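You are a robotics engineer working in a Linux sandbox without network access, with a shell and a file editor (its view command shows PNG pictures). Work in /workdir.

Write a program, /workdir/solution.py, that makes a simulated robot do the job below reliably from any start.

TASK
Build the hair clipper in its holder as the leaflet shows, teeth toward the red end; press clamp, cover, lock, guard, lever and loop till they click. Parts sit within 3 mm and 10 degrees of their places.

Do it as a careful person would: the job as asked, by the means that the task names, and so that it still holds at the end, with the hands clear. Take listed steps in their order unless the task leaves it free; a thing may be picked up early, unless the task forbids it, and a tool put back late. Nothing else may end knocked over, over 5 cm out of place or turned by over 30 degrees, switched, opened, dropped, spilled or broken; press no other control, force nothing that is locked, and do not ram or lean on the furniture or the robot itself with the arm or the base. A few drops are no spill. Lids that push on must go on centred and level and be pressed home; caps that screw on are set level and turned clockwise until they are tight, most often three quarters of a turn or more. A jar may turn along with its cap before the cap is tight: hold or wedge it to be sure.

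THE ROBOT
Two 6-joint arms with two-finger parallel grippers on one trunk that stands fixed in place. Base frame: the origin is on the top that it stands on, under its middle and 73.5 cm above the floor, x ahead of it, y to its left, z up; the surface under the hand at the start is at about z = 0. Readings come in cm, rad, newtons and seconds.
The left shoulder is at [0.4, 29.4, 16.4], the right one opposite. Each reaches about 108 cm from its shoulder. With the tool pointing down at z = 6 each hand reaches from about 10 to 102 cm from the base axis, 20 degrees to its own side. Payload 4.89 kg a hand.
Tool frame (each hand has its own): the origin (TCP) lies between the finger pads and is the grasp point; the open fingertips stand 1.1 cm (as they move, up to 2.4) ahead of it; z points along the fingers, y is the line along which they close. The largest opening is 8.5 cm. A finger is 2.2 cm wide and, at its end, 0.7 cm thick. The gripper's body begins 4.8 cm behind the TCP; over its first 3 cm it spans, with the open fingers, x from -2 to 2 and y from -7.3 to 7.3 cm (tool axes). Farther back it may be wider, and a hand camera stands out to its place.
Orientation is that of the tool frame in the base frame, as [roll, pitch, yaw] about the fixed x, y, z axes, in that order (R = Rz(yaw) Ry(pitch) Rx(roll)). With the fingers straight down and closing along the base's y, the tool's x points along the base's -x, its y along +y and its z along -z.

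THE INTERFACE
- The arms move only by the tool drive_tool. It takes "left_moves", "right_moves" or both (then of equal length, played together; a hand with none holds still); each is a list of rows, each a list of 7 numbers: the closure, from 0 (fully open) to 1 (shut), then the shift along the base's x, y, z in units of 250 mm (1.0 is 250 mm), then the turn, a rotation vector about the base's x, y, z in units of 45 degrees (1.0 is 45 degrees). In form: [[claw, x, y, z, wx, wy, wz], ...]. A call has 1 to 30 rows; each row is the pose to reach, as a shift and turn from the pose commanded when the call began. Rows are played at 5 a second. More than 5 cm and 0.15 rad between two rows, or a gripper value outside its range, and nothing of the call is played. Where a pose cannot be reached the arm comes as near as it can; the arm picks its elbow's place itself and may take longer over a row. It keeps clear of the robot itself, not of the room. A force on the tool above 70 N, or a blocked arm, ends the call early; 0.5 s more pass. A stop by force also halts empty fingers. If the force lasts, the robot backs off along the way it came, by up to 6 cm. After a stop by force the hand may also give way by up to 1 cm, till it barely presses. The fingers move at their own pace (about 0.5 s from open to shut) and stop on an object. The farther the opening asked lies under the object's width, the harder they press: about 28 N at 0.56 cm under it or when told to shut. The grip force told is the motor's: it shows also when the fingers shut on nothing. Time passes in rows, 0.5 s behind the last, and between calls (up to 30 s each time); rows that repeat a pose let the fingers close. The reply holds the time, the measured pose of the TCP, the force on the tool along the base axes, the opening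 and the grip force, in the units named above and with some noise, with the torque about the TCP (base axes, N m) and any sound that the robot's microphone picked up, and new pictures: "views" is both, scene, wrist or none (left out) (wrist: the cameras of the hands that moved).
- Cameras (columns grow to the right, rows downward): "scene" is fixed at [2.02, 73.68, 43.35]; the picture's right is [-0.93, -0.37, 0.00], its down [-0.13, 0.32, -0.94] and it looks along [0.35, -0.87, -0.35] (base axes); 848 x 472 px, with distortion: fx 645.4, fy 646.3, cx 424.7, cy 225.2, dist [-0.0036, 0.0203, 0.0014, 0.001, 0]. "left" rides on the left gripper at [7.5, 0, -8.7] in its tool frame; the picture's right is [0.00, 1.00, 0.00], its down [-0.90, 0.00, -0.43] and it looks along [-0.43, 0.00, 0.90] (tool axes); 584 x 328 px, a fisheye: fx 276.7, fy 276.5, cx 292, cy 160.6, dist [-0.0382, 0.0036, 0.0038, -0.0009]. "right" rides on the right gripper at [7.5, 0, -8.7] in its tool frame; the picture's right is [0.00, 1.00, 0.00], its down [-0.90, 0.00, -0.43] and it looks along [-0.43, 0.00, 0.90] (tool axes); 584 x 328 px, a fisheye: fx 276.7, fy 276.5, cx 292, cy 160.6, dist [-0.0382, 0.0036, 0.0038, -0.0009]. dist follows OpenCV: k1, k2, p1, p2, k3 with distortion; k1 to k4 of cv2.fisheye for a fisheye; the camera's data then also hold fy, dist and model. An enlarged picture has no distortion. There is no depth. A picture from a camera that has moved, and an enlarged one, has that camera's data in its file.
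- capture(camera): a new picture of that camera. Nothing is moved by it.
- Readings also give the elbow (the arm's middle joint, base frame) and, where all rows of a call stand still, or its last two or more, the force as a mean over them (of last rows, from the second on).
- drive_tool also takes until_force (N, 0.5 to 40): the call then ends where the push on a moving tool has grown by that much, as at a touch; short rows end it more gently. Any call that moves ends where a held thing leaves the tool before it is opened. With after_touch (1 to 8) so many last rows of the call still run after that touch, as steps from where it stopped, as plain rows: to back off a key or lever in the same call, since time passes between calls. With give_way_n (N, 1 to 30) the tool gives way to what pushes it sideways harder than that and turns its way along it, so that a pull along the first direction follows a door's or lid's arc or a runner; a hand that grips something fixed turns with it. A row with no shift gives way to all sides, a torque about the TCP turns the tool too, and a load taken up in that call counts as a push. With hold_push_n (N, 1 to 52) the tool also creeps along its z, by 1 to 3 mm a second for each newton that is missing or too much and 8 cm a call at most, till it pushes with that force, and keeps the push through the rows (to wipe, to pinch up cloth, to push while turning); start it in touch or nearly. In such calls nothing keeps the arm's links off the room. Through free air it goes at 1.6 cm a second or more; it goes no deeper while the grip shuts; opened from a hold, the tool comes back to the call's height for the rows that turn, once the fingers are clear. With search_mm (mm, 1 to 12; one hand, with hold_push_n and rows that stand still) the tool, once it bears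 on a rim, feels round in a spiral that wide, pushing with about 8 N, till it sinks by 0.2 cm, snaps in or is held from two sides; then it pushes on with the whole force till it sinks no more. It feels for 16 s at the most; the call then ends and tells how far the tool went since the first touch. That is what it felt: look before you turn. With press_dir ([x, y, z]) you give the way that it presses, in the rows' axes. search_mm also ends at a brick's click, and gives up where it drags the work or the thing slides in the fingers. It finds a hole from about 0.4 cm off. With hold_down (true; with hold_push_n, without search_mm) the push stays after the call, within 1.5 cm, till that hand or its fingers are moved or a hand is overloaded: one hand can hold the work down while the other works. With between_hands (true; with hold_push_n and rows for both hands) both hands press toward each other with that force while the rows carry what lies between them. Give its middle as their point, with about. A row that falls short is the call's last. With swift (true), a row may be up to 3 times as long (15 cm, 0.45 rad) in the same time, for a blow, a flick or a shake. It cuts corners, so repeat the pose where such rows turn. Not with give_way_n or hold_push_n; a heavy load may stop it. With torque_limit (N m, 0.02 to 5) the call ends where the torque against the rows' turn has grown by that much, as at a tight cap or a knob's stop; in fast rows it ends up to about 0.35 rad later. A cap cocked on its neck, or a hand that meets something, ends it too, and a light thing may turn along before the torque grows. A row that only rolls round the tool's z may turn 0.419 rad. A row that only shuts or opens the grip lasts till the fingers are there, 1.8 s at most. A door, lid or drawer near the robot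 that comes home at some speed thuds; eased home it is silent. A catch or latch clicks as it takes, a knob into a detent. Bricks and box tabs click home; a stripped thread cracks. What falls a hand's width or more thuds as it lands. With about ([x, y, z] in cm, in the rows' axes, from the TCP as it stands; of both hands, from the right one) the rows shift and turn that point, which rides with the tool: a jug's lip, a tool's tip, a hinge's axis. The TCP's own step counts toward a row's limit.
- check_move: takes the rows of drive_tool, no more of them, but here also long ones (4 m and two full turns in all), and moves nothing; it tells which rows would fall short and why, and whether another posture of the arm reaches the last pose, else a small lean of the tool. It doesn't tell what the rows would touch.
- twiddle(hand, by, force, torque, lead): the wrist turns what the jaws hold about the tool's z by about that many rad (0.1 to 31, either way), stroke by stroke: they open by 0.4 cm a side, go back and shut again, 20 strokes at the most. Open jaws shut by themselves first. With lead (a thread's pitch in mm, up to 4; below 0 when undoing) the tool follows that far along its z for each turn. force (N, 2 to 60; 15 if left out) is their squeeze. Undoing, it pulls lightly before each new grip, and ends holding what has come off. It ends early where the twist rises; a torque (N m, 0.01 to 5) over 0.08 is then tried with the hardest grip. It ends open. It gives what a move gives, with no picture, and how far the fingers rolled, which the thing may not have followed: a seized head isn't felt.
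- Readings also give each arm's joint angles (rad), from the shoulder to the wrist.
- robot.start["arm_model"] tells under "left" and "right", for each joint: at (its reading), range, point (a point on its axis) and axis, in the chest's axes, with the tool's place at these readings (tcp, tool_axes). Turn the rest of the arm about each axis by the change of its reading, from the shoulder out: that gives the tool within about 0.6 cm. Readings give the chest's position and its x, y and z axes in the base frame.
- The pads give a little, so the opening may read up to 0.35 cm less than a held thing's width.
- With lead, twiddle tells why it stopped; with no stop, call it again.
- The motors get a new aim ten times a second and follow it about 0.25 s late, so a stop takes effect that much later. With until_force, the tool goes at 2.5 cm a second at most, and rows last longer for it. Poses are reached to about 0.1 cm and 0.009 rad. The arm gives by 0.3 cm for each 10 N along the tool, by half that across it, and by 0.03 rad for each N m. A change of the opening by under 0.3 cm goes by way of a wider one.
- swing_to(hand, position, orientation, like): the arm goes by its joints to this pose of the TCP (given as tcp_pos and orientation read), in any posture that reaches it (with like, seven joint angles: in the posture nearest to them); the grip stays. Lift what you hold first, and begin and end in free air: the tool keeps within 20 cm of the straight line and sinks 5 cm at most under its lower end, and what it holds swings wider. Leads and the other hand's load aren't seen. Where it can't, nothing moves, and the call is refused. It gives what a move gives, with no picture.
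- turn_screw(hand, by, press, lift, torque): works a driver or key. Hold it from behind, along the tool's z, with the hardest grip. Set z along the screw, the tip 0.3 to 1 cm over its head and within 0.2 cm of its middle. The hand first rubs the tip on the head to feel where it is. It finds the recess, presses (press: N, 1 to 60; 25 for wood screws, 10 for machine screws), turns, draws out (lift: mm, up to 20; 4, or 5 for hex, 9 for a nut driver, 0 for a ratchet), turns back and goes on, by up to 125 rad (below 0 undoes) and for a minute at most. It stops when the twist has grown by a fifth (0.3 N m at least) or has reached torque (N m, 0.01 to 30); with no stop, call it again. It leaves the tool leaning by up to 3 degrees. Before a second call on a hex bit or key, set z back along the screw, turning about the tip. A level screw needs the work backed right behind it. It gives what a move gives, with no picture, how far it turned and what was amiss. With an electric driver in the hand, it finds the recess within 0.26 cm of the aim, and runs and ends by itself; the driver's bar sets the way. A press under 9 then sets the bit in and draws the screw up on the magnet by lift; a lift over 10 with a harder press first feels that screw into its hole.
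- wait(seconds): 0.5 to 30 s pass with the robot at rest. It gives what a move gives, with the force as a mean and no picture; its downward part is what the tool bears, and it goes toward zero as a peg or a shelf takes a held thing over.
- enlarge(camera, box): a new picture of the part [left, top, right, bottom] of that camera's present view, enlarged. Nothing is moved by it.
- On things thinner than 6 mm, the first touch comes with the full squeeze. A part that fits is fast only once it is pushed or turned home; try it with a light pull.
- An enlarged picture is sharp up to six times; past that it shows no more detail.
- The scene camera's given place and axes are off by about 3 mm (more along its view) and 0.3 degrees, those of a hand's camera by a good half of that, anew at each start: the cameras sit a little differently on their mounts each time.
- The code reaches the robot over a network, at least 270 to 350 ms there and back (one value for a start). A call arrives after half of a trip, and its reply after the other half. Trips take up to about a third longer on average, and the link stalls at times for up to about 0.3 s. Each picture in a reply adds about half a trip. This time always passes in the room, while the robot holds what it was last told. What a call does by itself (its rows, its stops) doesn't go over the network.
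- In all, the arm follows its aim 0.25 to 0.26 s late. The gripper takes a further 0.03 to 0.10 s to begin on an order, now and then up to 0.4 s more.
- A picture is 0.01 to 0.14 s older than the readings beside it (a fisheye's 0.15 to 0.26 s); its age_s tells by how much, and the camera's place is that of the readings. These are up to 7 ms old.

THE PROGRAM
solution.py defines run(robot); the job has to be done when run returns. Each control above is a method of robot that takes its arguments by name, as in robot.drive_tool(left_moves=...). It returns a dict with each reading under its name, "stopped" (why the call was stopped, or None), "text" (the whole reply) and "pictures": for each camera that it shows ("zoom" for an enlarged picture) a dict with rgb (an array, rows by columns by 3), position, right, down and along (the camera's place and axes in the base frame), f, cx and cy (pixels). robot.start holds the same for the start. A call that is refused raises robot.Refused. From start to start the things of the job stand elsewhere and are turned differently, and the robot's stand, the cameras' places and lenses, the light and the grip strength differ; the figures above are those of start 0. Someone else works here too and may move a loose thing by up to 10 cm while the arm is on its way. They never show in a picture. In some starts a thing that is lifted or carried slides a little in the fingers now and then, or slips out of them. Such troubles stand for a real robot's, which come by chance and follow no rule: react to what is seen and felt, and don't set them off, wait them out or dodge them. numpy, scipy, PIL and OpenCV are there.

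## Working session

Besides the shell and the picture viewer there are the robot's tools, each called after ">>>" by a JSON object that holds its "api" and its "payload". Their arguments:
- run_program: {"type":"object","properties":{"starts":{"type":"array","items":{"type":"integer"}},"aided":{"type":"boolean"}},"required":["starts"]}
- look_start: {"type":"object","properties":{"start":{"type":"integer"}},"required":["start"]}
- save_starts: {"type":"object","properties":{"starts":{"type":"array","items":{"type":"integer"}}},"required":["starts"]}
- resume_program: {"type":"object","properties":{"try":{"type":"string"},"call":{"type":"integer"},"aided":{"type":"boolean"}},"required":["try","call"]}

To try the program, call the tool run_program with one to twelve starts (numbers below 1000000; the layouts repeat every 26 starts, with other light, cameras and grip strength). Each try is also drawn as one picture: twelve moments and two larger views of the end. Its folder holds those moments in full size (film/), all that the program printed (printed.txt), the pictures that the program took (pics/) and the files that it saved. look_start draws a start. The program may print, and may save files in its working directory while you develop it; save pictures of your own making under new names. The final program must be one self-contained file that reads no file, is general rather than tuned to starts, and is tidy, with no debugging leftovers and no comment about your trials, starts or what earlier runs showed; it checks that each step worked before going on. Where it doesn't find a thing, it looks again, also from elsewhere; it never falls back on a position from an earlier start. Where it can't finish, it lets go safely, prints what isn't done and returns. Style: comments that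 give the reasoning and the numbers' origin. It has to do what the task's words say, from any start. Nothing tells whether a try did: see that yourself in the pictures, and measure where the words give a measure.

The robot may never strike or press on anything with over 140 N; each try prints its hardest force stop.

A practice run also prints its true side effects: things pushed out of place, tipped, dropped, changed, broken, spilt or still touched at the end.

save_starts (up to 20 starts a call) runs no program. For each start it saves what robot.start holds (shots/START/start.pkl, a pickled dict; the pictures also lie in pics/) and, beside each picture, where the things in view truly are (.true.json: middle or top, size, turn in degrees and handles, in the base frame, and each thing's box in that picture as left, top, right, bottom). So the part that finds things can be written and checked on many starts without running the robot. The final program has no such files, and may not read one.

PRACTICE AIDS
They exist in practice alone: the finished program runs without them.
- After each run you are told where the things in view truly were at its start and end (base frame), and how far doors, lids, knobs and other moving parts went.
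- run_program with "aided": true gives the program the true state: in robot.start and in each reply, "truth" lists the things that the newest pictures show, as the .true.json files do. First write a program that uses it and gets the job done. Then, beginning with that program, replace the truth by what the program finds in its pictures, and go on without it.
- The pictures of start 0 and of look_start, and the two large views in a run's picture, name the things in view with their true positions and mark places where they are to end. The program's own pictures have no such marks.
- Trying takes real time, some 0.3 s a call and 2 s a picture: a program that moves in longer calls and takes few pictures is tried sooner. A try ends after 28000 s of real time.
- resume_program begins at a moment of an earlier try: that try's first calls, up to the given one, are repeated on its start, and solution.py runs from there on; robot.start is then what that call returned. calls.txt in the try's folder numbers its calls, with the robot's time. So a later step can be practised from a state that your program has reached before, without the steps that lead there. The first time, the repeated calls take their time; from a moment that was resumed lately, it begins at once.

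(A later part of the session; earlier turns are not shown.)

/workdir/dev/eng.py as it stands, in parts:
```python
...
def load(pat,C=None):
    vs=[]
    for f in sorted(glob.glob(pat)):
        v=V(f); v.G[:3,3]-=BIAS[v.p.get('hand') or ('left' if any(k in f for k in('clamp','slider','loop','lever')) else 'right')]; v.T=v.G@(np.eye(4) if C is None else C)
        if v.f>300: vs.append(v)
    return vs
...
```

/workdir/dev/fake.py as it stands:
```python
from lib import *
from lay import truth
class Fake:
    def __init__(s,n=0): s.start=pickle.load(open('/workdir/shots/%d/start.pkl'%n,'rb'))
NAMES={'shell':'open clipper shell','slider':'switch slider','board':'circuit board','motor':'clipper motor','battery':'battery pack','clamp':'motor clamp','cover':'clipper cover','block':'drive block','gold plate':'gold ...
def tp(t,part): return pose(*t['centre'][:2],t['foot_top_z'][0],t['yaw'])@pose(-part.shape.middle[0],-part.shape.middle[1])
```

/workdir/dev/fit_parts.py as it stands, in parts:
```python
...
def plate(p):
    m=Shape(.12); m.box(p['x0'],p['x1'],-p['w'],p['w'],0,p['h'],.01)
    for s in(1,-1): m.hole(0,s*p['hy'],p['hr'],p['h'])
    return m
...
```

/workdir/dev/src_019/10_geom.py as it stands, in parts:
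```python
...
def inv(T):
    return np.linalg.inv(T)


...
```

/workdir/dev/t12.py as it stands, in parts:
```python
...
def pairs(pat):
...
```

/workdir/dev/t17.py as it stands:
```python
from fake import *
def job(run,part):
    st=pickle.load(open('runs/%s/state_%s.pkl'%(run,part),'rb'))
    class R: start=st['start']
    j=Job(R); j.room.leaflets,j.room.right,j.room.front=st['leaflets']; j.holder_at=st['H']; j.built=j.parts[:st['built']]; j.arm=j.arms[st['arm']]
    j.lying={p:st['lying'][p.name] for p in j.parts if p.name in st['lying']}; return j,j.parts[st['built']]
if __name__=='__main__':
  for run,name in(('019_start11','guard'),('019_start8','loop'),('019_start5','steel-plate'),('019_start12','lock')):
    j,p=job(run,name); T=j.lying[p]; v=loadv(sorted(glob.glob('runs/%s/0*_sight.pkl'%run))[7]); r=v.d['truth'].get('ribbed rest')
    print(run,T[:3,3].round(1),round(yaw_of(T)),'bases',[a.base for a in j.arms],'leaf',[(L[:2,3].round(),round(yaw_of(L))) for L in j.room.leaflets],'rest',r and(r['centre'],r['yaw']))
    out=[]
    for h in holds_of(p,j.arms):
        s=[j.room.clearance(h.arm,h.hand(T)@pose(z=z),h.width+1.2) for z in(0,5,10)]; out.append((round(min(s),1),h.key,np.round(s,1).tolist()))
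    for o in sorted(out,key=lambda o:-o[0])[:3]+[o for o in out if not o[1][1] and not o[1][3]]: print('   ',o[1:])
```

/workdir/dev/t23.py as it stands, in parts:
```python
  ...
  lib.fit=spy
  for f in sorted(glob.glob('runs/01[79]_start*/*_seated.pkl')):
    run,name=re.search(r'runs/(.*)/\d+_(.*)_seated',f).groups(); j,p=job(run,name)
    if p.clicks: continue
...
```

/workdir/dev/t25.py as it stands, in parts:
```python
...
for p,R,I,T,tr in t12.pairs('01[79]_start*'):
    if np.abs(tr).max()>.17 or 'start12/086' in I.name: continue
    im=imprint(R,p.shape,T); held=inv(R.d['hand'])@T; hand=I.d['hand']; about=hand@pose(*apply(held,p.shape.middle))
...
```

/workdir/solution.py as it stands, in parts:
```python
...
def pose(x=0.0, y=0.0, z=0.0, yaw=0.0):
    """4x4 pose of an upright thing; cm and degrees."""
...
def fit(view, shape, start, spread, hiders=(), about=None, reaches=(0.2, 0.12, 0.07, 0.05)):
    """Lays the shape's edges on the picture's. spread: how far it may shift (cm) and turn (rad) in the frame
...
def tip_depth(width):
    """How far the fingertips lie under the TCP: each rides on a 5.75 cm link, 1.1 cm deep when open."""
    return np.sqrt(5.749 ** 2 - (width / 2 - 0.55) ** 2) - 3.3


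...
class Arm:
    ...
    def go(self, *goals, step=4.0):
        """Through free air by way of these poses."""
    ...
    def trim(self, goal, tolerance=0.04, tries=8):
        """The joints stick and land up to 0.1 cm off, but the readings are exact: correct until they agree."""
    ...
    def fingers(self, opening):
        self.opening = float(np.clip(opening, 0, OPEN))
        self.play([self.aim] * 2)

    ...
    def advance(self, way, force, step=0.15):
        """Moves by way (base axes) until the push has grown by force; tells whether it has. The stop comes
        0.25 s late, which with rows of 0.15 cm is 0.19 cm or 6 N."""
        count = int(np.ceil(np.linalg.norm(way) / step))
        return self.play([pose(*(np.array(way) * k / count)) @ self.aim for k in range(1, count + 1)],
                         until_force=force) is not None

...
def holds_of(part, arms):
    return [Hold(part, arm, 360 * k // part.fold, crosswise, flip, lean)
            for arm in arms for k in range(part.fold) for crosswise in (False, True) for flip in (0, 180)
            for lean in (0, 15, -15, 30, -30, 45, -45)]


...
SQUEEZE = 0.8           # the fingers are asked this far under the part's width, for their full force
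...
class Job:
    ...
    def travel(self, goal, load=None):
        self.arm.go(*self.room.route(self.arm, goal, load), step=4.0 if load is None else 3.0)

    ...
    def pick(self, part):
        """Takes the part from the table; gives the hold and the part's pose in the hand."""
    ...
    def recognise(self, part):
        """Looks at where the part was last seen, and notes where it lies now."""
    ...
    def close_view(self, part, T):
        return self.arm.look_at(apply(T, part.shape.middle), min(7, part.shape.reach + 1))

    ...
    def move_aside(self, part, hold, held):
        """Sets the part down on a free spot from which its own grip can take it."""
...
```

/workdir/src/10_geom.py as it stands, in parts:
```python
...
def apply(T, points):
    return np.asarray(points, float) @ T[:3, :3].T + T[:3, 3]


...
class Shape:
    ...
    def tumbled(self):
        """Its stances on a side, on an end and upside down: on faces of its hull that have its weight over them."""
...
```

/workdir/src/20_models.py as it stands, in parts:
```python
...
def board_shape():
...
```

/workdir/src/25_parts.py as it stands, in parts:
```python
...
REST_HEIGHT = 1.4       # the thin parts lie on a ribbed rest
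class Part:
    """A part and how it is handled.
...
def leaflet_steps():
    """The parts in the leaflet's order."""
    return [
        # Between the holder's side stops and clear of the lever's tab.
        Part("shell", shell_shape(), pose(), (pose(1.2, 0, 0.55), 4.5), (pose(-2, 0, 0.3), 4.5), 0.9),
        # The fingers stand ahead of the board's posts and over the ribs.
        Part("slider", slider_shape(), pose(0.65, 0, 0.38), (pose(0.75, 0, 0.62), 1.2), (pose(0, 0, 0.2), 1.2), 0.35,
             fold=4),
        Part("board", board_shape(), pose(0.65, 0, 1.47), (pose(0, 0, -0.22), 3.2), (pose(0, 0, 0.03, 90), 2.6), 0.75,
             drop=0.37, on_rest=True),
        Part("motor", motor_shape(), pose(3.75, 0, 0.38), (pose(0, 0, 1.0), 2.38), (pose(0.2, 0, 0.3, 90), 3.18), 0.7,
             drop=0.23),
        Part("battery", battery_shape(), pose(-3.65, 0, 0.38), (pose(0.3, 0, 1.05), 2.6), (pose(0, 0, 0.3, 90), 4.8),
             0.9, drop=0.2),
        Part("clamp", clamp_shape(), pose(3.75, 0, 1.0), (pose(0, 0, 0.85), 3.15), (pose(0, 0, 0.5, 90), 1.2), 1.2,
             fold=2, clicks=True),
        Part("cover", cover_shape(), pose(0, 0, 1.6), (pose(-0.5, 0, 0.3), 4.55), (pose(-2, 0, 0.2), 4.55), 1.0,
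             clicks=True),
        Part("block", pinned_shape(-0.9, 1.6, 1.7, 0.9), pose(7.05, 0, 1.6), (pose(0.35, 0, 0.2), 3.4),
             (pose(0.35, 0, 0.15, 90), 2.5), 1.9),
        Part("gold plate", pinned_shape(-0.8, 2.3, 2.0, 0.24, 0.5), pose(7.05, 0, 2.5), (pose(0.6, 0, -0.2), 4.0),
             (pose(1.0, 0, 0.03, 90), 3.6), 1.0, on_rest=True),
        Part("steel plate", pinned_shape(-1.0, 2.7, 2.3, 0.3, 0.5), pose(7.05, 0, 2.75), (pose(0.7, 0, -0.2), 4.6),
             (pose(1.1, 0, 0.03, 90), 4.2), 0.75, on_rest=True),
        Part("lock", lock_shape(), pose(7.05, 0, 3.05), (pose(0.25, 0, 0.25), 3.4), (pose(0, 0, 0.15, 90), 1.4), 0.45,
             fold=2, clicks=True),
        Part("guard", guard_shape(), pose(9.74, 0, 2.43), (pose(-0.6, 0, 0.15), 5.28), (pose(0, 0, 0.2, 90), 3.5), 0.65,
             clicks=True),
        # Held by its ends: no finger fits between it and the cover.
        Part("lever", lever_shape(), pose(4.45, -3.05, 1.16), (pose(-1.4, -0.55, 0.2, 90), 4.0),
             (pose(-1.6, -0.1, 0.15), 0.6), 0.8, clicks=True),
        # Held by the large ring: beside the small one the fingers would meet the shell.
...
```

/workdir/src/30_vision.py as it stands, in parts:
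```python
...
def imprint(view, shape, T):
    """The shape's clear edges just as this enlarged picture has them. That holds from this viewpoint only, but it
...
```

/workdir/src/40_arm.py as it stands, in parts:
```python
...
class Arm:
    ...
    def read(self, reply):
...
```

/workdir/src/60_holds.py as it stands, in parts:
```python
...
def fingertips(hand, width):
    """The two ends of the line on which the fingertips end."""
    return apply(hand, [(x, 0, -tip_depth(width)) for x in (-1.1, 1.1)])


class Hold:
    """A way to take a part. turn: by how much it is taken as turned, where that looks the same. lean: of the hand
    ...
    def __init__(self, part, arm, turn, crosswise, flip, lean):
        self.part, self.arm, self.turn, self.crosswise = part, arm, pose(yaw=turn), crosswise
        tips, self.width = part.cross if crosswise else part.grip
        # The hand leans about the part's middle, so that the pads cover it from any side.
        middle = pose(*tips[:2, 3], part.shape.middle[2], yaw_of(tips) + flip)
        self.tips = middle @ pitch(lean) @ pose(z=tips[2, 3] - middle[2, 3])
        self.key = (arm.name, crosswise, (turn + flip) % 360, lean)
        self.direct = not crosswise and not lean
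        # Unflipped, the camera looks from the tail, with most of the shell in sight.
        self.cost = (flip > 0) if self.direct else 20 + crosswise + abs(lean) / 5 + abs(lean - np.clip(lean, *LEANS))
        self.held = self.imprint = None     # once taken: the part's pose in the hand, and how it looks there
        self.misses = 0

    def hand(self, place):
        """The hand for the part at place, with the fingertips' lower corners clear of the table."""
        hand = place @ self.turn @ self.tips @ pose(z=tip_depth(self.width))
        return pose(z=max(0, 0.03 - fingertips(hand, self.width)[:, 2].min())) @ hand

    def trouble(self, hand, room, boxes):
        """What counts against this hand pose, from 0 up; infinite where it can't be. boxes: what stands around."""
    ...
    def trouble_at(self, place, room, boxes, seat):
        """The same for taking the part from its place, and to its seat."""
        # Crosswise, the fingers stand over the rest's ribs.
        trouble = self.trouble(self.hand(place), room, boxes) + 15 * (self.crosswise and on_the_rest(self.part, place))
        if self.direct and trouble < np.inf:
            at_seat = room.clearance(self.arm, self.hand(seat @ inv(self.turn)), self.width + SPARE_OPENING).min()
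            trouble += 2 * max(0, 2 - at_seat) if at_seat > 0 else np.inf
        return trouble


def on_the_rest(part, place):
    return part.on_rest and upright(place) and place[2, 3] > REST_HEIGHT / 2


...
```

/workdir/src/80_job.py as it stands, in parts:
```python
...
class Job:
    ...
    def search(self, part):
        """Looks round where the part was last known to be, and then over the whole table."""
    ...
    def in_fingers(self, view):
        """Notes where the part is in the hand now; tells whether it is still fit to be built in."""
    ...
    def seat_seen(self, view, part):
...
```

View /workdir/v/a.png

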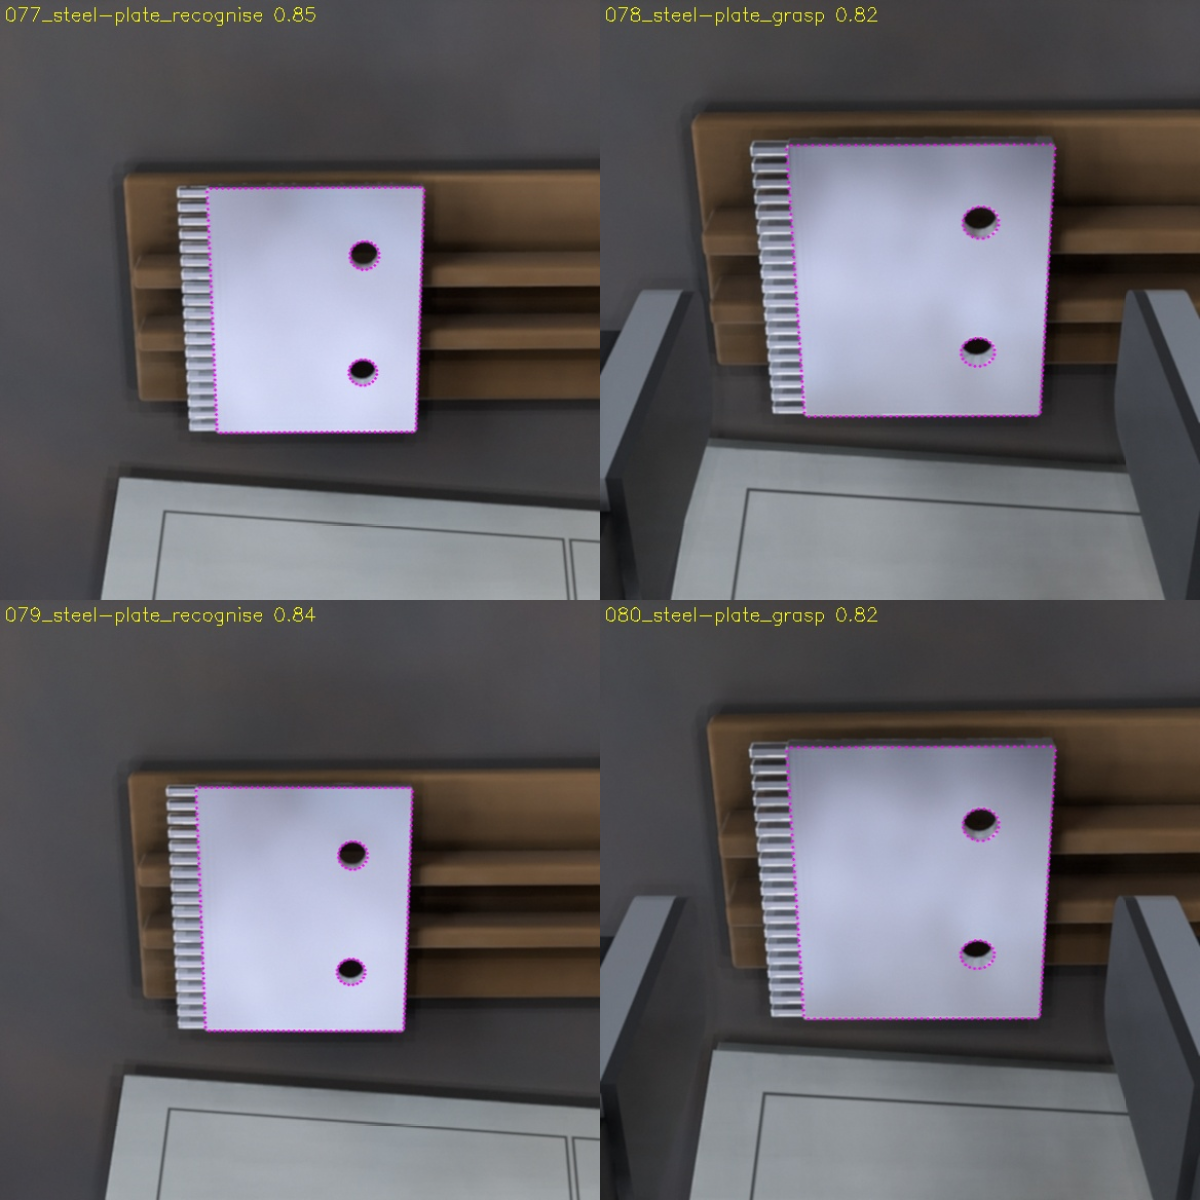

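```bash
cd /workdir && grep "^==" runs/019_start5/log.txt | head -4; cat > dev/exp4.py <<'E'
def xrun(self):
    P={p.name:p for p in self.parts}
    def trial(part,hold,depths):
        arm=self.arm; T=self.lying[part]; arm.opening=hold.width+1.2
        self.travel(hold.hand(T)@pose(z=10)); self.recognise(part); 
        for d in depths:
            T=self.lying[part]; self.travel(hold.hand(T)@pose(z=2.5))
            T,q=fit(self.close_view(part,T),part.shape,T,[.3,.3,0,0,0,.1]); self.lying[part]=T
            hand=T@hold.turn@hold.tips@pose(z=tip_depth(hold.width)); hand=pose(z=T[2,3]+d-fingertips(hand,hold.width)[0,2])@hand
            arm.go(pose(z=1)@hand); arm.trim(pose(z=1)@hand,.07); arm.advance(hand[:3,3]-arm.pose[:3,3],5,.4); arm.trim(hand,.05,5)
            z0=arm.pose[2,3]-hand[2,3]; arm.fingers(hold.width-SQUEEZE); w,f,z1=arm.width,arm.force,arm.pose[2,3]-hand[2,3]
            try: arm.go(pose(z=.6)@arm.aim); arm.go(pose(z=-.55)@arm.aim)
            except Stopped as e: print('   ',e)
            print(part.name,hold.key,'level',T[2,3].round(2),'d',d,'zerr %.2f %.2f'%(z0,z1),'w',w,'F',f,'after lift',arm.width,'q %.2f'%q)
            arm.fingers(hold.width+1.2)
    def hold_of(part,cross):
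        hs=[h for h in holds_of(part,[self.arm]) if h.crosswise==cross and h.key[3]==0]
        return min(hs,key=lambda h:h.trouble(h.hand(self.lying[part]),self.room,[]))
    def aside(part):
        self.holds=holds_of(part,self.arms)
        for _ in range(4):
            if self.hold is None: self.pick(part)
        self.move_aside()
    b=P['board']; b.cross=(pose(.88,.06,.25),2.28)
    trial(P['steel plate'],hold_of(P['steel plate'],True),(0.03,-.03,-.09,-.15))
    trial(b,hold_of(b,True),(.25,))
    aside(b); trial(b,hold_of(b,True),(.25,)); trial(b,hold_of(b,False),(-.03,-.09,-.15,-.25))
    g=P['gold plate']; aside(g); trial(g,hold_of(g,False),(.03,-.03,-.09,-.15))
_run=xrun
E
./mk hooks "D['resume']='/workdir/runs/019_start5/state_board.pkl'" exp4; tail -5 solution.py | cut -c1-150
```

```text
== shell t 140 call 37 cpu 52
== slider t 184 call 64 cpu 58
== board t 220 call 84 cpu 59
== motor t 256 call 108 cpu 61
    trial(P['steel plate'],hold_of(P['steel plate'],True),(0.03,-.03,-.09,-.15))
    trial(b,hold_of(b,True),(.25,))
    aside(b); trial(b,hold_of(b,True),(.25,)); trial(b,hold_of(b,False),(-.03,-.09,-.15,-.25))
    g=P['gold plate']; aside(g); trial(g,hold_of(g,False),(.03,-.03,-.09,-.15))
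_run=xrun
```

>>> {"api": "resume_program", "payload": {"try": "019_start5", "call": 84, "aided": true}}

```text
start 5: the program ran to its end; ended at 320 s after 65 calls; force stops 0; side effects: none; picture: runs/021_start5/film.png
truly, at the start (base frame, cm): open clipper shell middle [35.5, 36.5, 1.7], turned 64.0 degrees; switch slider middle [36.8, 15.0, 0.9], turned -79.0 degrees; circuit board middle [41.1, 0.3, 2.0], turned -85.0 degrees; battery pack middle [8.4, 13.6, 1.0], turned -174.0 degrees; clipper motor middle [35.6, 20.4, 0.9], turned 22.0 degrees; drive block middle [6.8, -6.4, 0.5], turned -60.0 degrees; gold comb plate middle [41.6, -5.4, 1.5], turned -85.0 degrees; steel comb plate middle [42.1, -12.2, 1.6], turned -85.0 degrees; motor clamp middle [42.8, 15.9, 0.8], turned 36.0 degrees; clipper cover middle [40.3, -27.2, 1.0], turned 172.0 degrees; plate lock middle [19.4, -0.5, 0.5], turned 134.0 degrees; grey guard comb middle [20.3, -35.6, 0.9], turned -117.0 degrees; taper lever middle [15.4, 14.4, 0.6], turned -62.0 degrees; hanging loop middle [22.1, 29.1, 0.5], turned -161.0 degrees; clipper leaflet middle [55.9, 5.5, 13.3], turned -90.0 degrees; ribbed rest middle [41.6, -6.4, 0.7], turned -85.0 degrees
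truly, at the end (base frame, cm): open clipper shell middle [29.3, 6.8, 4.7], turned -90.0 degrees; switch slider middle [30.0, 6.1, 4.3], turned -180.0 degrees; circuit board middle [41.0, 9.0, 0.6], turned 6.0 degrees; battery pack middle [8.4, 13.6, 1.0], turned -174.0 degrees; clipper motor middle [35.6, 20.4, 0.9], turned 22.0 degrees; drive block middle [6.8, -6.4, 0.5], turned -60.0 degrees; gold comb plate middle [41.6, -5.4, 1.5], turned -85.0 degrees; steel comb plate middle [42.2, -12.1, 1.6], turned -85.0 degrees; motor clamp middle [42.8, 15.9, 0.8], turned 36.0 degrees; clipper cover middle [40.3, -27.2, 1.0], turned 172.0 degrees; plate lock middle [19.4, -0.5, 0.5], turned 134.0 degrees; grey guard comb middle [20.3, -35.6, 0.9], turned -117.0 degrees; taper lever middle [15.4, 14.4, 0.6], turned -62.0 degrees; hanging loop middle [22.1, 29.1, 0.5], turned -161.0 degrees; clipper leaflet middle [55.9, 5.5, 13.3], turned -90.0 degrees; ribbed rest middle [41.7, -6.4, 0.7], turned -85.0 degrees
2             ~~~~~~~~~~~~~~~~~~~~~~~~~~~^~~~~~~~~~~~~
TypeError: can't multiply sequence by non-int of type 'numpy.bool'
```

```bash
cd /workdir && cut -c1-220 runs/021_start5/log.txt
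```

```text
  recognise True q [0.84 0.84 0.7 ] at [42.1, -12.2, 1.6] err [0. 0.] -0 tilt 0 est 0
steel plate ('left', True, 0, 0) level 1.4 d 0.03 zerr -0.02 0.00 w 4.21 F [-0.16  0.13  0.19] after lift 4.21 q 0.81
steel plate ('left', True, 0, 0) level 1.4 d -0.03 zerr -0.01 0.01 w 4.18 F [-0.15  0.46  0.27] after lift 4.18 q 0.82
steel plate ('left', True, 0, 0) level 1.4 d -0.09 zerr 0.04 0.08 w 4.19 F [-0.35  0.58  3.  ] after lift 4.19 q 0.82
steel plate ('left', True, 0, 0) level 1.4 d -0.15 zerr 0.03 0.14 w 4.24 F [-0.19  0.47  2.37] after lift 4.24 q 0.83
  recognise True q [0.7  0.69 0.34] at [41.1, 0.3, 2.0] err [ 0. -0.] 0 tilt 0 est 0
board ('left', True, 0, 0) level 1.4 d 0.25 zerr -0.06 -0.02 w 2.26 F [ 0.04 -0.05  0.28] after lift 2.26 q 0.73
  recognise True q [0.69 0.69 0.34] at [41.1, 0.3, 2.0] err [ 0.1 -0. ] 0 tilt 0 est 0
  grasp ('left', False, 0, 0) w 3.19 [ 0.067 -0.026 -0.012  0.002 -0.    -0.004] 208
      [316 146] stopped in row 16 (left hand): TOUCH [0.0, -0.2, 0.7] 3.19
  moved aside [41.1  9.   2.4] lean 0
Traceback (most recent call last):
  File "solution.py", line 1689, in jrun
    try: _run(self)
         ~~~~^^^^^^
  File "solution.py", line 1728, in xrun
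    aside(b); trial(b,hold_of(b,True),(.25,)); trial(b,hold_of(b,False),(-.03,-.09,-.15,-.25))
              ~~~~~^^^^^^^^^^^^^^^^^^^^^^^^^^
  File "solution.py", line 1706, in trial
    self.travel(hold.hand(T)@pose(z=10)); self.recognise(part);
                                          ~~~~~~~~~~~~~~^^^^^^
  File "solution.py", line 1661, in g
    r=f(self,*a,**k); show(self,r,*a); return r
  File "solution.py", line 1346, in recognise
    T, quality = recognised(self.arm.look_at(middle, part.shape.reach + 2), part, middle)
                 ~~~~~~~~~~^^^^^^^^^^^^^^^^^^^^^^^^^^^^^^^^^^^^^^^^^^^^^^^^^^^^^^^^^^^^^^
  File "solution.py", line 1086, in recognised
    fits = [place_of(view, part.shape, pose(*near[:2]) @ stance, 2, np.arange(0, 360, 4.0)) for stance in part.stances()]
                                                                                                          ~~~~~~~~~~~~^^
  File "solution.py", line 412, in stances
    return [standing] + [pose(z=REST_HEIGHT) @ standing] * self.on_rest + list(self.shape.tumbled()) * self.fallen
                                                                          ~~~~~~~~~~~~~~~~~~~~~~~~~~~^~~~~~~~~~~~~
TypeError: can't multiply sequence by non-int of type 'numpy.bool'
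```

```bash
cd /workdir && python3 - <<'E'
import glob,re,collections
c=collections.defaultdict(list)
for f in glob.glob('runs/01[79]_start*/log.txt'):
    for blk in open(f).read().split('== ')[1:]:
        n=blk.split(' t ')[0]; c[n].append(re.findall(r'first touch: (\[[^]]*\])',blk))
for n,v in c.items(): print(n,len(v),sum(bool(x) for x in v),[x[0] for x in v if x][:8])
def sub(f,a,b):
    s=open(f).read(); assert a in s,(f,a); open(f,'w').write(s.replace(a,b))
sub('src/25_parts.py','''        return [standing] + [pose(z=REST_HEIGHT) @ standing] * self.on_rest + list(self.shape.tumbled()) * self.fallen
''','''        stances = [standing, pose(z=REST_HEIGHT) @ standing] if self.on_rest else [standing]
        return stances + list(self.shape.tumbled()) if self.fallen else stances
''')
E
sed -i 's/^    trial(P\[.steel.*$//; s/^    trial(b,hold_of(b,True),(.25,))$//' dev/exp4.py; ./mk hooks "D['resume']='/workdir/runs/019_start5/state_board.pkl'" exp4
```

```text
shell 16 9 ['[0.13, 0.07, 0.01]', '[0.1, -0.11, -0.14]', '[-0.11, 0.04, -0.56]', '[0.14, 0.01, -0.49]', '[-0.08, 0.11, -0.25]', '[-0.06, 0.09, -0.26]', '[0.01, 0.12, -0.01]', '[0.07, 0.14, 0.01]']
slider 16 7 ['[0.21, 0.04, -0.01]', '[0.16, -0.16, -0.3]', '[0.15, -0.15, -0.29]', '[0.08, 0.22, -0.31]', '[-0.17, 0.11, -0.36]', '[0.07, -0.06, -0.01]', '[0.18, 0.09, 0.03]']
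board 16 5 ['[0.0, -0.22, 0.02]', '[-0.17, -0.09, 0.04]', '[-0.02, -0.13, 0.03]', '[-0.04, -0.09, -0.28]', '[0.19, 0.18, 0.03]']
motor 16 0 []
battery 16 8 ['[-0.01, -0.09, -0.5]', '[-0.08, -0.14, -0.49]', '[-0.01, -0.12, -0.48]', '[-0.01, -0.04, -0.51]', '[-0.16, -0.18, -0.57]', '[-0.02, -0.17, -0.55]', '[-0.04, -0.04, -0.52]', '[-0.08, 0.03, -0.5]']
clamp 15 5 ['[-0.01, 0.05, -0.03]', '[-0.15, -0.14, -0.35]', '[-0.03, 0.06, 0.0]', '[-0.14, 0.33, -0.16]', '[-0.02, -0.07, -0.29]']
cover 14 1 ['[-0.03, -0.06, -0.08]']
block 13 8 ['[-0.11, -0.09, -1.84]', '[0.04, -0.06, -1.83]', '[0.0, -0.23, -1.83]', '[-0.09, -0.23, -1.84]', '[-0.04, -0.22, 0.03]', '[-0.03, -0.07, -1.84]', '[-0.03, -0.07, -1.82]', '[-0.15, -0.08, 0.01]']
gold plate 13 4 ['[-0.04, -0.06, -0.05]', '[0.14, -0.23, 0.04]', '[-0.02, -0.04, -0.85]', '[0.21, -0.22, 0.01]']
steel plate 13 2 ['[-0.21, -0.04, -0.77]', '[0.08, -0.25, -0.05]']
lock 12 5 ['[0.0, -0.01, -0.32]', '[0.0, -0.25, -0.07]', '[0.06, -0.03, -0.07]', '[-0.01, 0.0, -0.07]', '[-0.02, -0.13, -0.32]']
guard 10 6 ['[-0.06, -0.05, -0.06]', '[-0.16, -0.16, -0.01]', '[-0.19, -0.3, -0.7]', '[-0.1, -0.18, -0.37]', '[0.04, -0.02, -0.61]', '[-0.04, -0.13, -0.63]']
lever 9 2 ['[-0.03, -0.02, -0.73]', '[-0.03, -0.14, -0.73]']
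loop 9 0 []
```

>>> {"api": "resume_program", "payload": {"try": "019_start5", "call": 84, "aided": true}}

```text
start 5: the program ran to its end; ended at 408 s after 131 calls; force stops 0; side effects: none; picture: runs/022_start5/film.png
truly, at the start (base frame, cm): open clipper shell middle [35.5, 36.5, 1.7], turned 64.0 degrees; switch slider middle [36.8, 15.0, 0.9], turned -79.0 degrees; circuit board middle [41.1, 0.3, 2.0], turned -85.0 degrees; battery pack middle [8.4, 13.6, 1.0], turned -174.0 degrees; clipper motor middle [35.6, 20.4, 0.9], turned 22.0 degrees; drive block middle [6.8, -6.4, 0.5], turned -60.0 degrees; gold comb plate middle [41.6, -5.4, 1.5], turned -85.0 degrees; steel comb plate middle [42.1, -12.2, 1.6], turned -85.0 degrees; motor clamp middle [42.8, 15.9, 0.8], turned 36.0 degrees; clipper cover middle [40.3, -27.2, 1.0], turned 172.0 degrees; plate lock middle [19.4, -0.5, 0.5], turned 134.0 degrees; grey guard comb middle [20.3, -35.6, 0.9], turned -117.0 degrees; taper lever middle [15.4, 14.4, 0.6], turned -62.0 degrees; hanging loop middle [22.1, 29.1, 0.5], turned -161.0 degrees; clipper leaflet middle [55.9, 5.5, 13.3], turned -90.0 degrees; ribbed rest middle [41.6, -6.4, 0.7], turned -85.0 degrees
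truly, at the end (base frame, cm): open clipper shell middle [29.3, 6.8, 4.7], turned -90.0 degrees; switch slider middle [30.0, 6.1, 4.3], turned -180.0 degrees; circuit board middle [40.7, 9.0, 0.6], turned 5.0 degrees; battery pack middle [8.4, 13.6, 1.0], turned -174.0 degrees; clipper motor middle [35.6, 20.4, 0.9], turned 22.0 degrees; drive block middle [6.8, -6.4, 0.5], turned -60.0 degrees; gold comb plate middle [34.7, -14.9, 0.1], turned -85.0 degrees; steel comb plate middle [42.1, -12.2, 1.6], turned -85.0 degrees; motor clamp middle [42.8, 15.9, 0.8], turned 36.0 degrees; clipper cover middle [40.3, -27.2, 1.0], turned 172.0 degrees; plate lock middle [19.4, -0.5, 0.5], turned 134.0 degrees; grey guard comb middle [20.3, -35.6, 0.9], turned -117.0 degrees; taper lever middle [15.4, 14.4, 0.6], turned -62.0 degrees; hanging loop middle [22.1, 29.1, 0.5], turned -161.0 degrees; ribbed rest middle [41.6, -6.4, 0.7], turned -85.0 degrees; clipper leaflet middle [55.9, 5.5, 13.3], turned -90.0 degrees
2 
gold plate ('left', False, 0, 0) level 0.0 d -0.15 zerr -0.00 0.13 w 3.99 F [-0.22  0.48  3.03] after lift 3.99 q 0.89
```

```bash
cd /workdir && cut -c1-220 runs/022_start5/log.txt
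```

```text
  recognise True q [0.74 0.74 0.39] at [41.1, 0.3, 2.0] err [-0. -0.] 0 tilt 0 est 0
  grasp ('left', False, 0, 0) w 3.22 [ 0.002 -0.015 -0.052 -0.004 -0.002 -0.012] 208
      [247 97] stopped in row 16 (left hand): TOUCH [-0.6, 0.3, 0.7] 3.22
  moved aside [41.   9.   2.4] lean 0
  recognise True q [0.72 0.71 0.68] at [40.8, 9.1, 0.6] err [0.1 0.1] -0 tilt 0 est 0
board ('left', True, 0, 0) level 0.0 d 0.25 zerr -0.08 -0.06 w 2.28 F [ 0.04 -0.12  0.22] after lift 2.28 q 0.74
  recognise True q [0.73 0.73 0.72] at [40.8, 9.2, 0.6] err [ 0. -0.] 0 tilt 0 est 0
board ('left', False, 0, 0) level 0.0 d -0.03 zerr 0.02 0.26 w 2.38 F [-1.19  0.89  6.05] after lift 2.38 q 0.74
board ('left', False, 0, 0) level 0.0 d -0.09 zerr -0.06 0.33 w 2.44 F [-0.8  -0.21  7.19] after lift 2.4 q 0.75
board ('left', False, 0, 0) level 0.0 d -0.15 zerr 0.03 0.39 w 2.45 F [-0.91  0.61  7.93] after lift 2.4 q 0.72
      [309 145] stopped in row 3 (left hand): TOUCH [0.3, -0.2, 0.5] 4.37
      [314 149] stopped in row 2 (left hand): the held thing left the tool [-2.4, 0.3, 5.7] 2.43
  STOPPED at [40.8  9.1  2.6] goals [[40.7, 9.1, 2.6]] a part slipped out of the left hand
    a part slipped out of the left hand
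board ('left', False, 0, 0) level 0.0 d -0.25 zerr 0.09 0.50 w 2.28 F [-1.17  1.79 13.  ] after lift 2.43 q 0.75
  recognise True q [0.78 0.78 0.66] at [41.6, -5.4, 1.5] err [-0. -0.] 0 tilt 0 est 0
  grasp ('left', False, 0, 0) w 4.01 [-0.024 -0.032 -0.063 -0.002 -0.005  0.009] 149
      [347 167] stopped in row 15 (left hand): TOUCH [-0.9, -0.3, -0.5] 4.01
  moved aside [ 34.9 -14.6   2.3] lean 0
  recognise True q [0.84 0.84 0.67] at [35.0, -14.9, 0.1] err [ 0.  -0.1] 0 tilt 0 est 0
gold plate ('left', False, 0, 0) level 0.0 d 0.03 zerr -0.03 0.28 w 3.22 F [-0.58  0.75  6.16] after lift 3.22 q 0.88
      [375 188] stopped in row 2 (left hand): the held thing left the tool [0.1, 0.1, -0.3] 3.13
  STOPPED at [ 34.8 -14.6   2.8] goals [[35.0, -14.6, 2.9]] a part slipped out of the left hand
    a part slipped out of the left hand
gold plate ('left', False, 0, 0) level 0.0 d -0.03 zerr -0.01 0.34 w 3.34 F [ 1.35 -0.06  5.67] after lift 3.13 q 0.89
gold plate ('left', False, 0, 0) level 0.0 d -0.09 zerr -0.05 0.09 w 4.04 F [-0.48  0.41  2.74] after lift 4.04 q 0.50
gold plate ('left', False, 0, 0) level 0.0 d -0.15 zerr -0.00 0.13 w 3.99 F [-0.22  0.48  3.03] after lift 3.99 q 0.89
```

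```bash
cd /workdir && cat > dev/t28.py <<'E'
from t17 import *
import t12,collections,re
ref=collections.defaultdict(list)
def shell_of(t): s=t['open clipper shell']; return pose(*s['centre'],s['yaw'])
for f in sorted(glob.glob('runs/01[79]_start*/*_seated.pkl')):
    run,name=re.search(r'runs/(.*)/\d+_(.*)_seated',f).groups(); t=pickle.load(open(f,'rb'))['truth']; n=name.replace('-',' ')
    if n!='shell' and t[NAMES[n]]['tilt']<4: ref[n].append(apply(inv(shell_of(t)),t[NAMES[n]]['centre']))
res=collections.defaultdict(list)
for p,R,I,T,tr in t12.pairs('01[79]_start*'):
    if p.name=='shell' or np.abs(tr).max()>.17 or 'start12/086' in I.name: continue
    run=I.name.split('/')[1]; name=p.name.replace(' ','-'); j,p=job(run,name); j.shell_in_holder=pickle.load(open('runs/%s/state_%s.pkl'%(run,name),'rb'))['S']
    j.arm.pose=I.d['hand']; h=Hold(p,j.arm,0,False,0,0); h.held=inv(R.d['hand'])@T; h.imprint=imprint(R,p.shape,T); j.hold=h; j.in_fingers(I)
    seat=j.seat_seen(I,p); S=seat@inv(p.seat); est=S[:3,:3].T@(apply(I.d['hand']@h.held,p.shape.middle)-apply(seat,p.shape.middle))
    t=I.d['truth']; true=apply(inv(shell_of(t)),t[NAMES[p.name]]['centre'])-np.mean(ref[p.name],0)
    e=est-true; eh=I.d['hand'][:3,:3].T@S[:3,:3]@e; flip=(S[:3,0]@I.d['hand'][:3,0])<-.5
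    res[p.name].append(np.r_[e,eh[:2],flip,I.d['arm']=='left'])
for n,r in res.items():
    r=np.array(r); f=r[:,5]>0; print(n.ljust(12),len(r),'shell frame',r[:,:3].mean(0).round(2),'sd',r[:,:3].std(0).round(2),'hand',r[:,3:5].mean(0).round(2),'flipped',int(f.sum()),r[f,:2].mean(0).round(2) if f.any() else '','ref sd',np.std(ref[n],0).round(2))
r=np.vstack(list(res.values())); print(r.mean(0),r[r[:,5]>0].mean(0),r[r[:,6]>0].mean(0))
E
python3 dev/t28.py
```

```text
slider       16 shell frame [0.01 0.01 0.03] sd [0.03 0.03 0.04] hand [0.01 0.01] flipped 0  ref sd [0.05 0.05 0.  ]
board        16 shell frame [ 0.08  0.01 -0.04] sd [0.05 0.04 0.04] hand [0.08 0.01] flipped 0  ref sd [0.04 0.05 0.  ]
motor        16 shell frame [ 0.01 -0.04  0.01] sd [0.03 0.04 0.04] hand [ 0.02 -0.04] flipped 1 [-0.04  0.  ] ref sd [0.05 0.06 0.  ]
battery      15 shell frame [ 0.02 -0.01  0.06] sd [0.04 0.05 0.03] hand [ 0.02 -0.01] flipped 0  ref sd [0.05 0.06 0.  ]
clamp        16 shell frame [-0.   -0.02 -0.03] sd [0.04 0.04 0.04] hand [-0.   -0.02] flipped 0  ref sd [0.05 0.05 0.  ]
cover        13 shell frame [0.02 0.01 0.03] sd [0.06 0.05 0.04] hand [0.02 0.01] flipped 0  ref sd [0.05 0.05 0.  ]
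block        12 shell frame [ 0.   -0.    0.07] sd [0.04 0.06 0.03] hand [ 0.01 -0.03] flipped 2 [-0.03  0.08] ref sd [0.04 0.07 0.  ]
gold plate   13 shell frame [ 0.04 -0.06 -0.03] sd [0.06 0.05 0.04] hand [ 0.04 -0.05] flipped 0  ref sd [0.05 0.05 0.  ]
steel plate  12 shell frame [0.03 0.05 0.01] sd [0.05 0.05 0.03] hand [0.03 0.05] flipped 0  ref sd [0.05 0.07 0.  ]
lock         17 shell frame [ 0.   -0.03  0.08] sd [0.06 0.07 0.03] hand [ 0.   -0.03] flipped 0  ref sd [0.05 0.04 0.  ]
guard        9 shell frame [ 0.03  0.01 -0.09] sd [0.12 0.06 0.04] hand [-0.   -0.03] flipped 3 [0.05 0.05] ref sd [0.   0.05 0.  ]
lever        8 shell frame [0.02 0.03 0.09] sd [0.05 0.07 0.03] hand [ 0.03 -0.04] flipped 0  ref sd [0.05 0.06 0.  ]
loop         12 shell frame [ 0.07 -0.07  0.08] sd [0.07 0.1  0.03] hand [ 0.06 -0.09] flipped 3 [0.01 0.03] ref sd [0.01 0.05 0.  ]
[ 0.024 -0.009  0.02   0.024 -0.017  0.051  0.634] [ 0.01   0.048 -0.013 -0.01  -0.048  1.     0.778] [ 0.022 -0.004  0.011  0.02  -0.013  0.063  1.   ]
```

```bash
cd /workdir && python3 - <<'E'
def sub(f,a,b):
    s=open(f).read(); assert a in s,(f,a); open(f,'w').write(s.replace(a,b))
f='src/25_parts.py'
sub(f,'''        Part("board", board_shape(), pose(0.65, 0, 1.47), (pose(0, 0, -0.22), 3.2), (pose(0, 0, 0.03, 90), 2.6), 0.75,
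             drop=0.37, on_rest=True),''','''        # Held by its two tall components: it is too thin to be pinched off a table.
        Part("board", board_shape(), pose(0.65, 0, 1.47), (pose(0.7, 0.06, 0.3), 2.28), (pose(0.875, -0.4, 0.3, 90), 0.73),
             0.75, on_rest=True),''')
sub(f,"(pose(1.0, 0, 0.03, 90), 3.6)","(pose(1.0, 0, -0.12, 90), 3.6)")
sub(f,"(pose(1.1, 0, 0.03, 90), 4.2)","(pose(1.1, 0, -0.12, 90), 4.2)")
f='src/60_holds.py'
sub(f,'''        """The hand for the part at place, with the fingertips' lower corners clear of the table."""''','''        """The hand for the part at place. The fingertips may brush the table (3 N), or they ride up over a plate."""''')
sub(f,"max(0, 0.03 - fingertips(","max(0, -0.12 - fingertips(")
sub(f,'''        # Crosswise, the fingers stand over the rest's ribs.
        trouble = self.trouble(self.hand(place), room, boxes) + 15 * (self.crosswise and on_the_rest(self.part, place))
''','''        trouble = self.trouble(self.hand(place), room, boxes)
''')
sub(f,"self.part, self.arm, self.turn, self.crosswise = part, arm, pose(yaw=turn), crosswise","self.part, self.arm, self.turn = part, arm, pose(yaw=turn)")
E
./mk hooks
```

```text
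(no output)
```

>>> {"api": "run_program", "payload": {"starts": [17,18,19,20], "aided": true}}

```text
start 17: the program ran to its end; ended at 1336 s after 565 calls; force stops 0; side effects: none; picture: runs/023_start17/film.png
truly, at the start (base frame, cm): open clipper shell middle [42.3, 32.4, 1.7], turned -109.0 degrees; switch slider middle [23.2, 45.2, 0.9], turned 177.0 degrees; circuit board middle [34.0, -12.3, 2.0], turned -90.0 degrees; battery pack middle [21.3, 2.2, 1.0], turned -79.0 degrees; clipper motor middle [19.5, 13.2, 0.9], turned -175.0 degrees; drive block middle [11.0, -7.6, 0.5], turned 125.0 degrees; gold comb plate middle [34.0, -18.0, 1.5], turned -90.0 degrees; steel comb plate middle [34.0, -24.8, 1.6], turned -90.0 degrees; motor clamp middle [14.9, 9.3, 0.8], turned 23.0 degrees; clipper cover middle [43.8, -16.1, 1.0], turned 123.0 degrees; plate lock middle [45.6, -3.7, 0.5], turned 47.0 degrees; grey guard comb middle [26.0, -9.8, 0.9], turned 74.0 degrees; taper lever middle [17.4, 25.5, 0.6], turned 48.0 degrees; hanging loop middle [28.5, 31.9, 0.5], turned 143.0 degrees; clipper leaflet middle [61.1, 6.4, 13.3], turned -89.0 degrees; ribbed rest middle [34.0, -19.0, 0.7], turned -90.0 degrees
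truly, at the end (base frame, cm): open clipper shell middle [27.5, 3.7, 1.7], turned -90.0 degrees; circuit board middle [28.2, 3.0, 2.0], turned -92.0 degrees; battery pack middle [28.3, 7.3, 1.4], turned -91.0 degrees; clipper motor middle [28.1, -0.3, 1.3], turned -91.0 degrees; drive block middle [28.1, -3.7, 2.0], turned -92.0 degrees; gold comb plate middle [28.1, -4.4, 2.6], turned -92.0 degrees; steel comb plate middle [28.1, -4.5, 2.9], turned -91.0 degrees; motor clamp middle [28.2, -0.1, 1.8], turned 89.0 degrees; clipper cover middle [28.2, 4.2, 2.6], turned -90.0 degrees; plate lock middle [28.2, -3.4, 3.6], turned 89.0 degrees; grey guard comb middle [28.1, -6.0, 3.2], turned -91.0 degrees; taper lever middle [25.0, 0.6, 1.8], turned -90.0 degrees; hanging loop middle [28.5, 31.9, 0.5], turned 143.0 degrees
12 lt 0
  truth in seat [ 3.38 -6.78 -2.88] yaw 1 tilt 0 [1.2, 2.3]
Stopped: it would not go in. Not built in: lever, loop

start 18: the program ran to its end; ended at 726 s after 347 calls; force stops 0; side effects: none; picture: runs/023_start18/film.png
truly, at the start (base frame, cm): open clipper shell middle [35.6, 35.1, 1.7], turned -116.0 degrees; switch slider middle [42.2, 50.6, 0.9], turned 132.0 degrees; circuit board middle [40.2, -6.2, 2.0], turned -100.0 degrees; battery pack middle [36.9, 53.8, 1.0], turned -99.0 degrees; clipper motor middle [17.3, 18.0, 0.9], turned -150.0 degrees; drive block middle [15.2, 7.5, 0.5], turned -149.0 degrees; gold comb plate middle [39.1, -11.8, 1.5], turned -100.0 degrees; steel comb plate middle [37.9, -18.5, 1.6], turned -100.0 degrees; motor clamp middle [23.6, 5.7, 0.8], turned -164.0 degrees; clipper cover middle [25.6, -7.7, 1.0], turned -69.0 degrees; plate lock middle [26.6, -20.7,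 0.5], turned 70.0 degrees; grey guard comb middle [25.5, -28.6, 0.9], turned -97.0 degrees; taper lever middle [43.1, 3.5, 0.6], turned -62.0 degrees; hanging loop middle [17.4, 42.0, 0.5], turned 119.0 degrees; clipper leaflet middle [56.6, 2.4, 13.3], turned -91.0 degrees; ribbed rest middle [39.0, -12.8, 0.7], turned -100.0 degrees
truly, at the end (base frame, cm): open clipper shell middle [34.3, 11.7, 4.7], turned -90.0 degrees; circuit board middle [35.0, 11.0, 5.0], turned -90.0 degrees; battery pack middle [34.9, 15.3, 4.4], turned -90.0 degrees; clipper motor middle [34.9, 7.8, 4.3], turned -90.0 degrees; drive block middle [35.0, 4.3, 5.0], turned -90.0 degrees; gold comb plate middle [34.9, 3.7, 5.6], turned -90.0 degrees; steel comb plate middle [35.0, 3.6, 5.9], turned -90.0 degrees; motor clamp middle [35.0, 8.0, 4.8], turned -90.0 degrees; clipper cover middle [35.0, 12.3, 5.6], turned -90.0 degrees; plate lock middle [35.0, 4.7, 6.6], turned -90.0 degrees; grey guard comb middle [34.9, 2.0, 6.2], turned -90.0 degrees; taper lever middle [31.8, 8.7, 4.8], turned -90.0 degrees; hanging loop middle [17.4, 42.0, 0.5], turned 119.0 degrees
13 17.55  -4.09] yaw -151 tilt 0 [0.0, 0.9]
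Stopped: row 4 steps farther than a row can; nothing moved. Not built in: loop

start 19: the program ran to its end; ended at 966 s after 486 calls; force stops 0; side effects: none; picture: runs/023_start19/film.png
truly, at the start (base frame, cm): open clipper shell middle [36.6, 24.0, 1.7], turned -73.0 degrees; switch slider middle [41.1, 4.5, 0.9], turned 164.0 degrees; circuit board middle [23.7, -14.6, 2.0], turned -101.0 degrees; battery pack middle [12.1, 28.8, 1.0], turned -93.0 degrees; clipper motor middle [25.3, 18.8, 0.9], turned -79.0 degrees; drive block middle [24.4, -5.7, 0.5], turned 8.0 degrees; gold comb plate middle [22.7, -20.2, 1.5], turned -101.0 degrees; steel comb plate middle [21.4, -26.9, 1.6], turned -101.0 degrees; motor clamp middle [46.6, 5.1, 0.8], turned -166.0 degrees; clipper cover middle [50.4, -28.7, 1.0], turned -152.0 degrees; plate lock middle [7.2, -10.4, 0.5], turned -171.0 degrees; grey guard comb middle [30.2, -41.1, 0.9], turned 100.0 degrees; taper lever middle [21.0, 12.3, 0.6], turned 27.0 degrees; hanging loop middle [19.8, 20.0, 0.5], turned -171.0 degrees; clipper leaflet middle [59.7, 0.4, 13.3], turned -89.0 degrees
truly, at the end (base frame, cm): open clipper shell middle [34.2, 1.8, 4.7], turned -90.0 degrees; circuit board middle [34.9, 1.1, 5.0], turned -91.0 degrees; battery pack middle [35.0, 5.5, 4.4], turned -91.0 degrees; clipper motor middle [35.0, -2.1, 4.3], turned -90.0 degrees; drive block middle [34.9, -5.6, 5.0], turned -90.0 degrees; gold comb plate middle [35.0, -6.3, 5.6], turned -90.0 degrees; steel comb plate middle [34.9, -6.3, 5.9], turned -90.0 degrees; motor clamp middle [34.9, -2.0, 4.8], turned 90.0 degrees; clipper cover middle [35.0, 2.3, 5.6], turned -90.0 degrees; plate lock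 middle [34.9, -5.3, 6.6], turned -91.0 degrees; grey guard comb middle [34.9, -7.9, 6.2], turned -90.0 degrees; taper lever middle [31.8, -1.3, 4.8], turned -90.0 degrees; hanging loop middle [35.0, 10.7, 4.7], turned -90.0 degrees
14 all

start 20: the program ran to its end; ended at 815 s after 411 calls; force stops 0; side effects: none; picture: runs/023_start20/film.png
truly, at the start (base frame, cm): open clipper shell middle [46.1, 38.6, 1.7], turned -62.0 degrees; switch slider middle [20.4, 26.1, 0.9], turned -151.0 degrees; circuit board middle [24.7, -14.8, 2.0], turned -115.0 degrees; battery pack middle [12.7, -4.4, 1.0], turned -160.0 degrees; clipper motor middle [31.6, 34.2, 0.9], turned -44.0 degrees; drive block middle [42.2, 2.0, 0.5], turned 160.0 degrees; gold comb plate middle [22.3, -19.9, 1.5], turned -115.0 degrees; steel comb plate middle [19.4, -26.1, 1.6], turned -115.0 degrees; motor clamp middle [10.6, 17.3, 0.8], turned -70.0 degrees; clipper cover middle [36.4, -20.8, 1.0], turned 69.0 degrees; plate lock middle [48.9, -20.9, 0.5], turned 75.0 degrees; grey guard comb middle [0.0, -12.0, 0.9], turned 75.0 degrees; taper lever middle [30.5, 26.0, 0.6], turned -74.0 degrees; hanging loop middle [17.5, 34.2, 0.5], turned 65.0 degrees; clipper leaflet middle [56.3, 6.5, 13.3], turned -90.0 degrees; ribbed rest middle [21.8, -20.8, 0.7], turned -115.0 degrees
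truly, at the end (base frame, cm): open clipper shell middle [29.2, 6.8, 4.7], turned -90.0 degrees; circuit board middle [30.0, 6.1, 5.0], turned -89.0 degrees; battery pack middle [30.0, 10.5, 4.4], turned -90.0 degrees; clipper motor middle [30.0, 2.9, 4.3], turned -90.0 degrees; drive block middle [30.0, -0.6, 5.0], turned -90.0 degrees; gold comb plate middle [29.9, -1.2, 5.6], turned -90.0 degrees; steel comb plate middle [30.0, -1.3, 5.9], turned -90.0 degrees; motor clamp middle [29.9, 3.1, 4.8], turned 90.0 degrees; clipper cover middle [30.0, 7.4, 5.6], turned -90.0 degrees; plate lock middle [29.9, -0.2, 6.6], turned -90.0 degrees; grey guard comb middle [29.9, -2.9, 6.2], turned -91.0 degrees; taper lever middle [26.8, 3.8, 4.8], turned -90.0 degrees; hanging loop middle [30.0, 15.7, 4.7], turned -89.0 degrees
14 all
```

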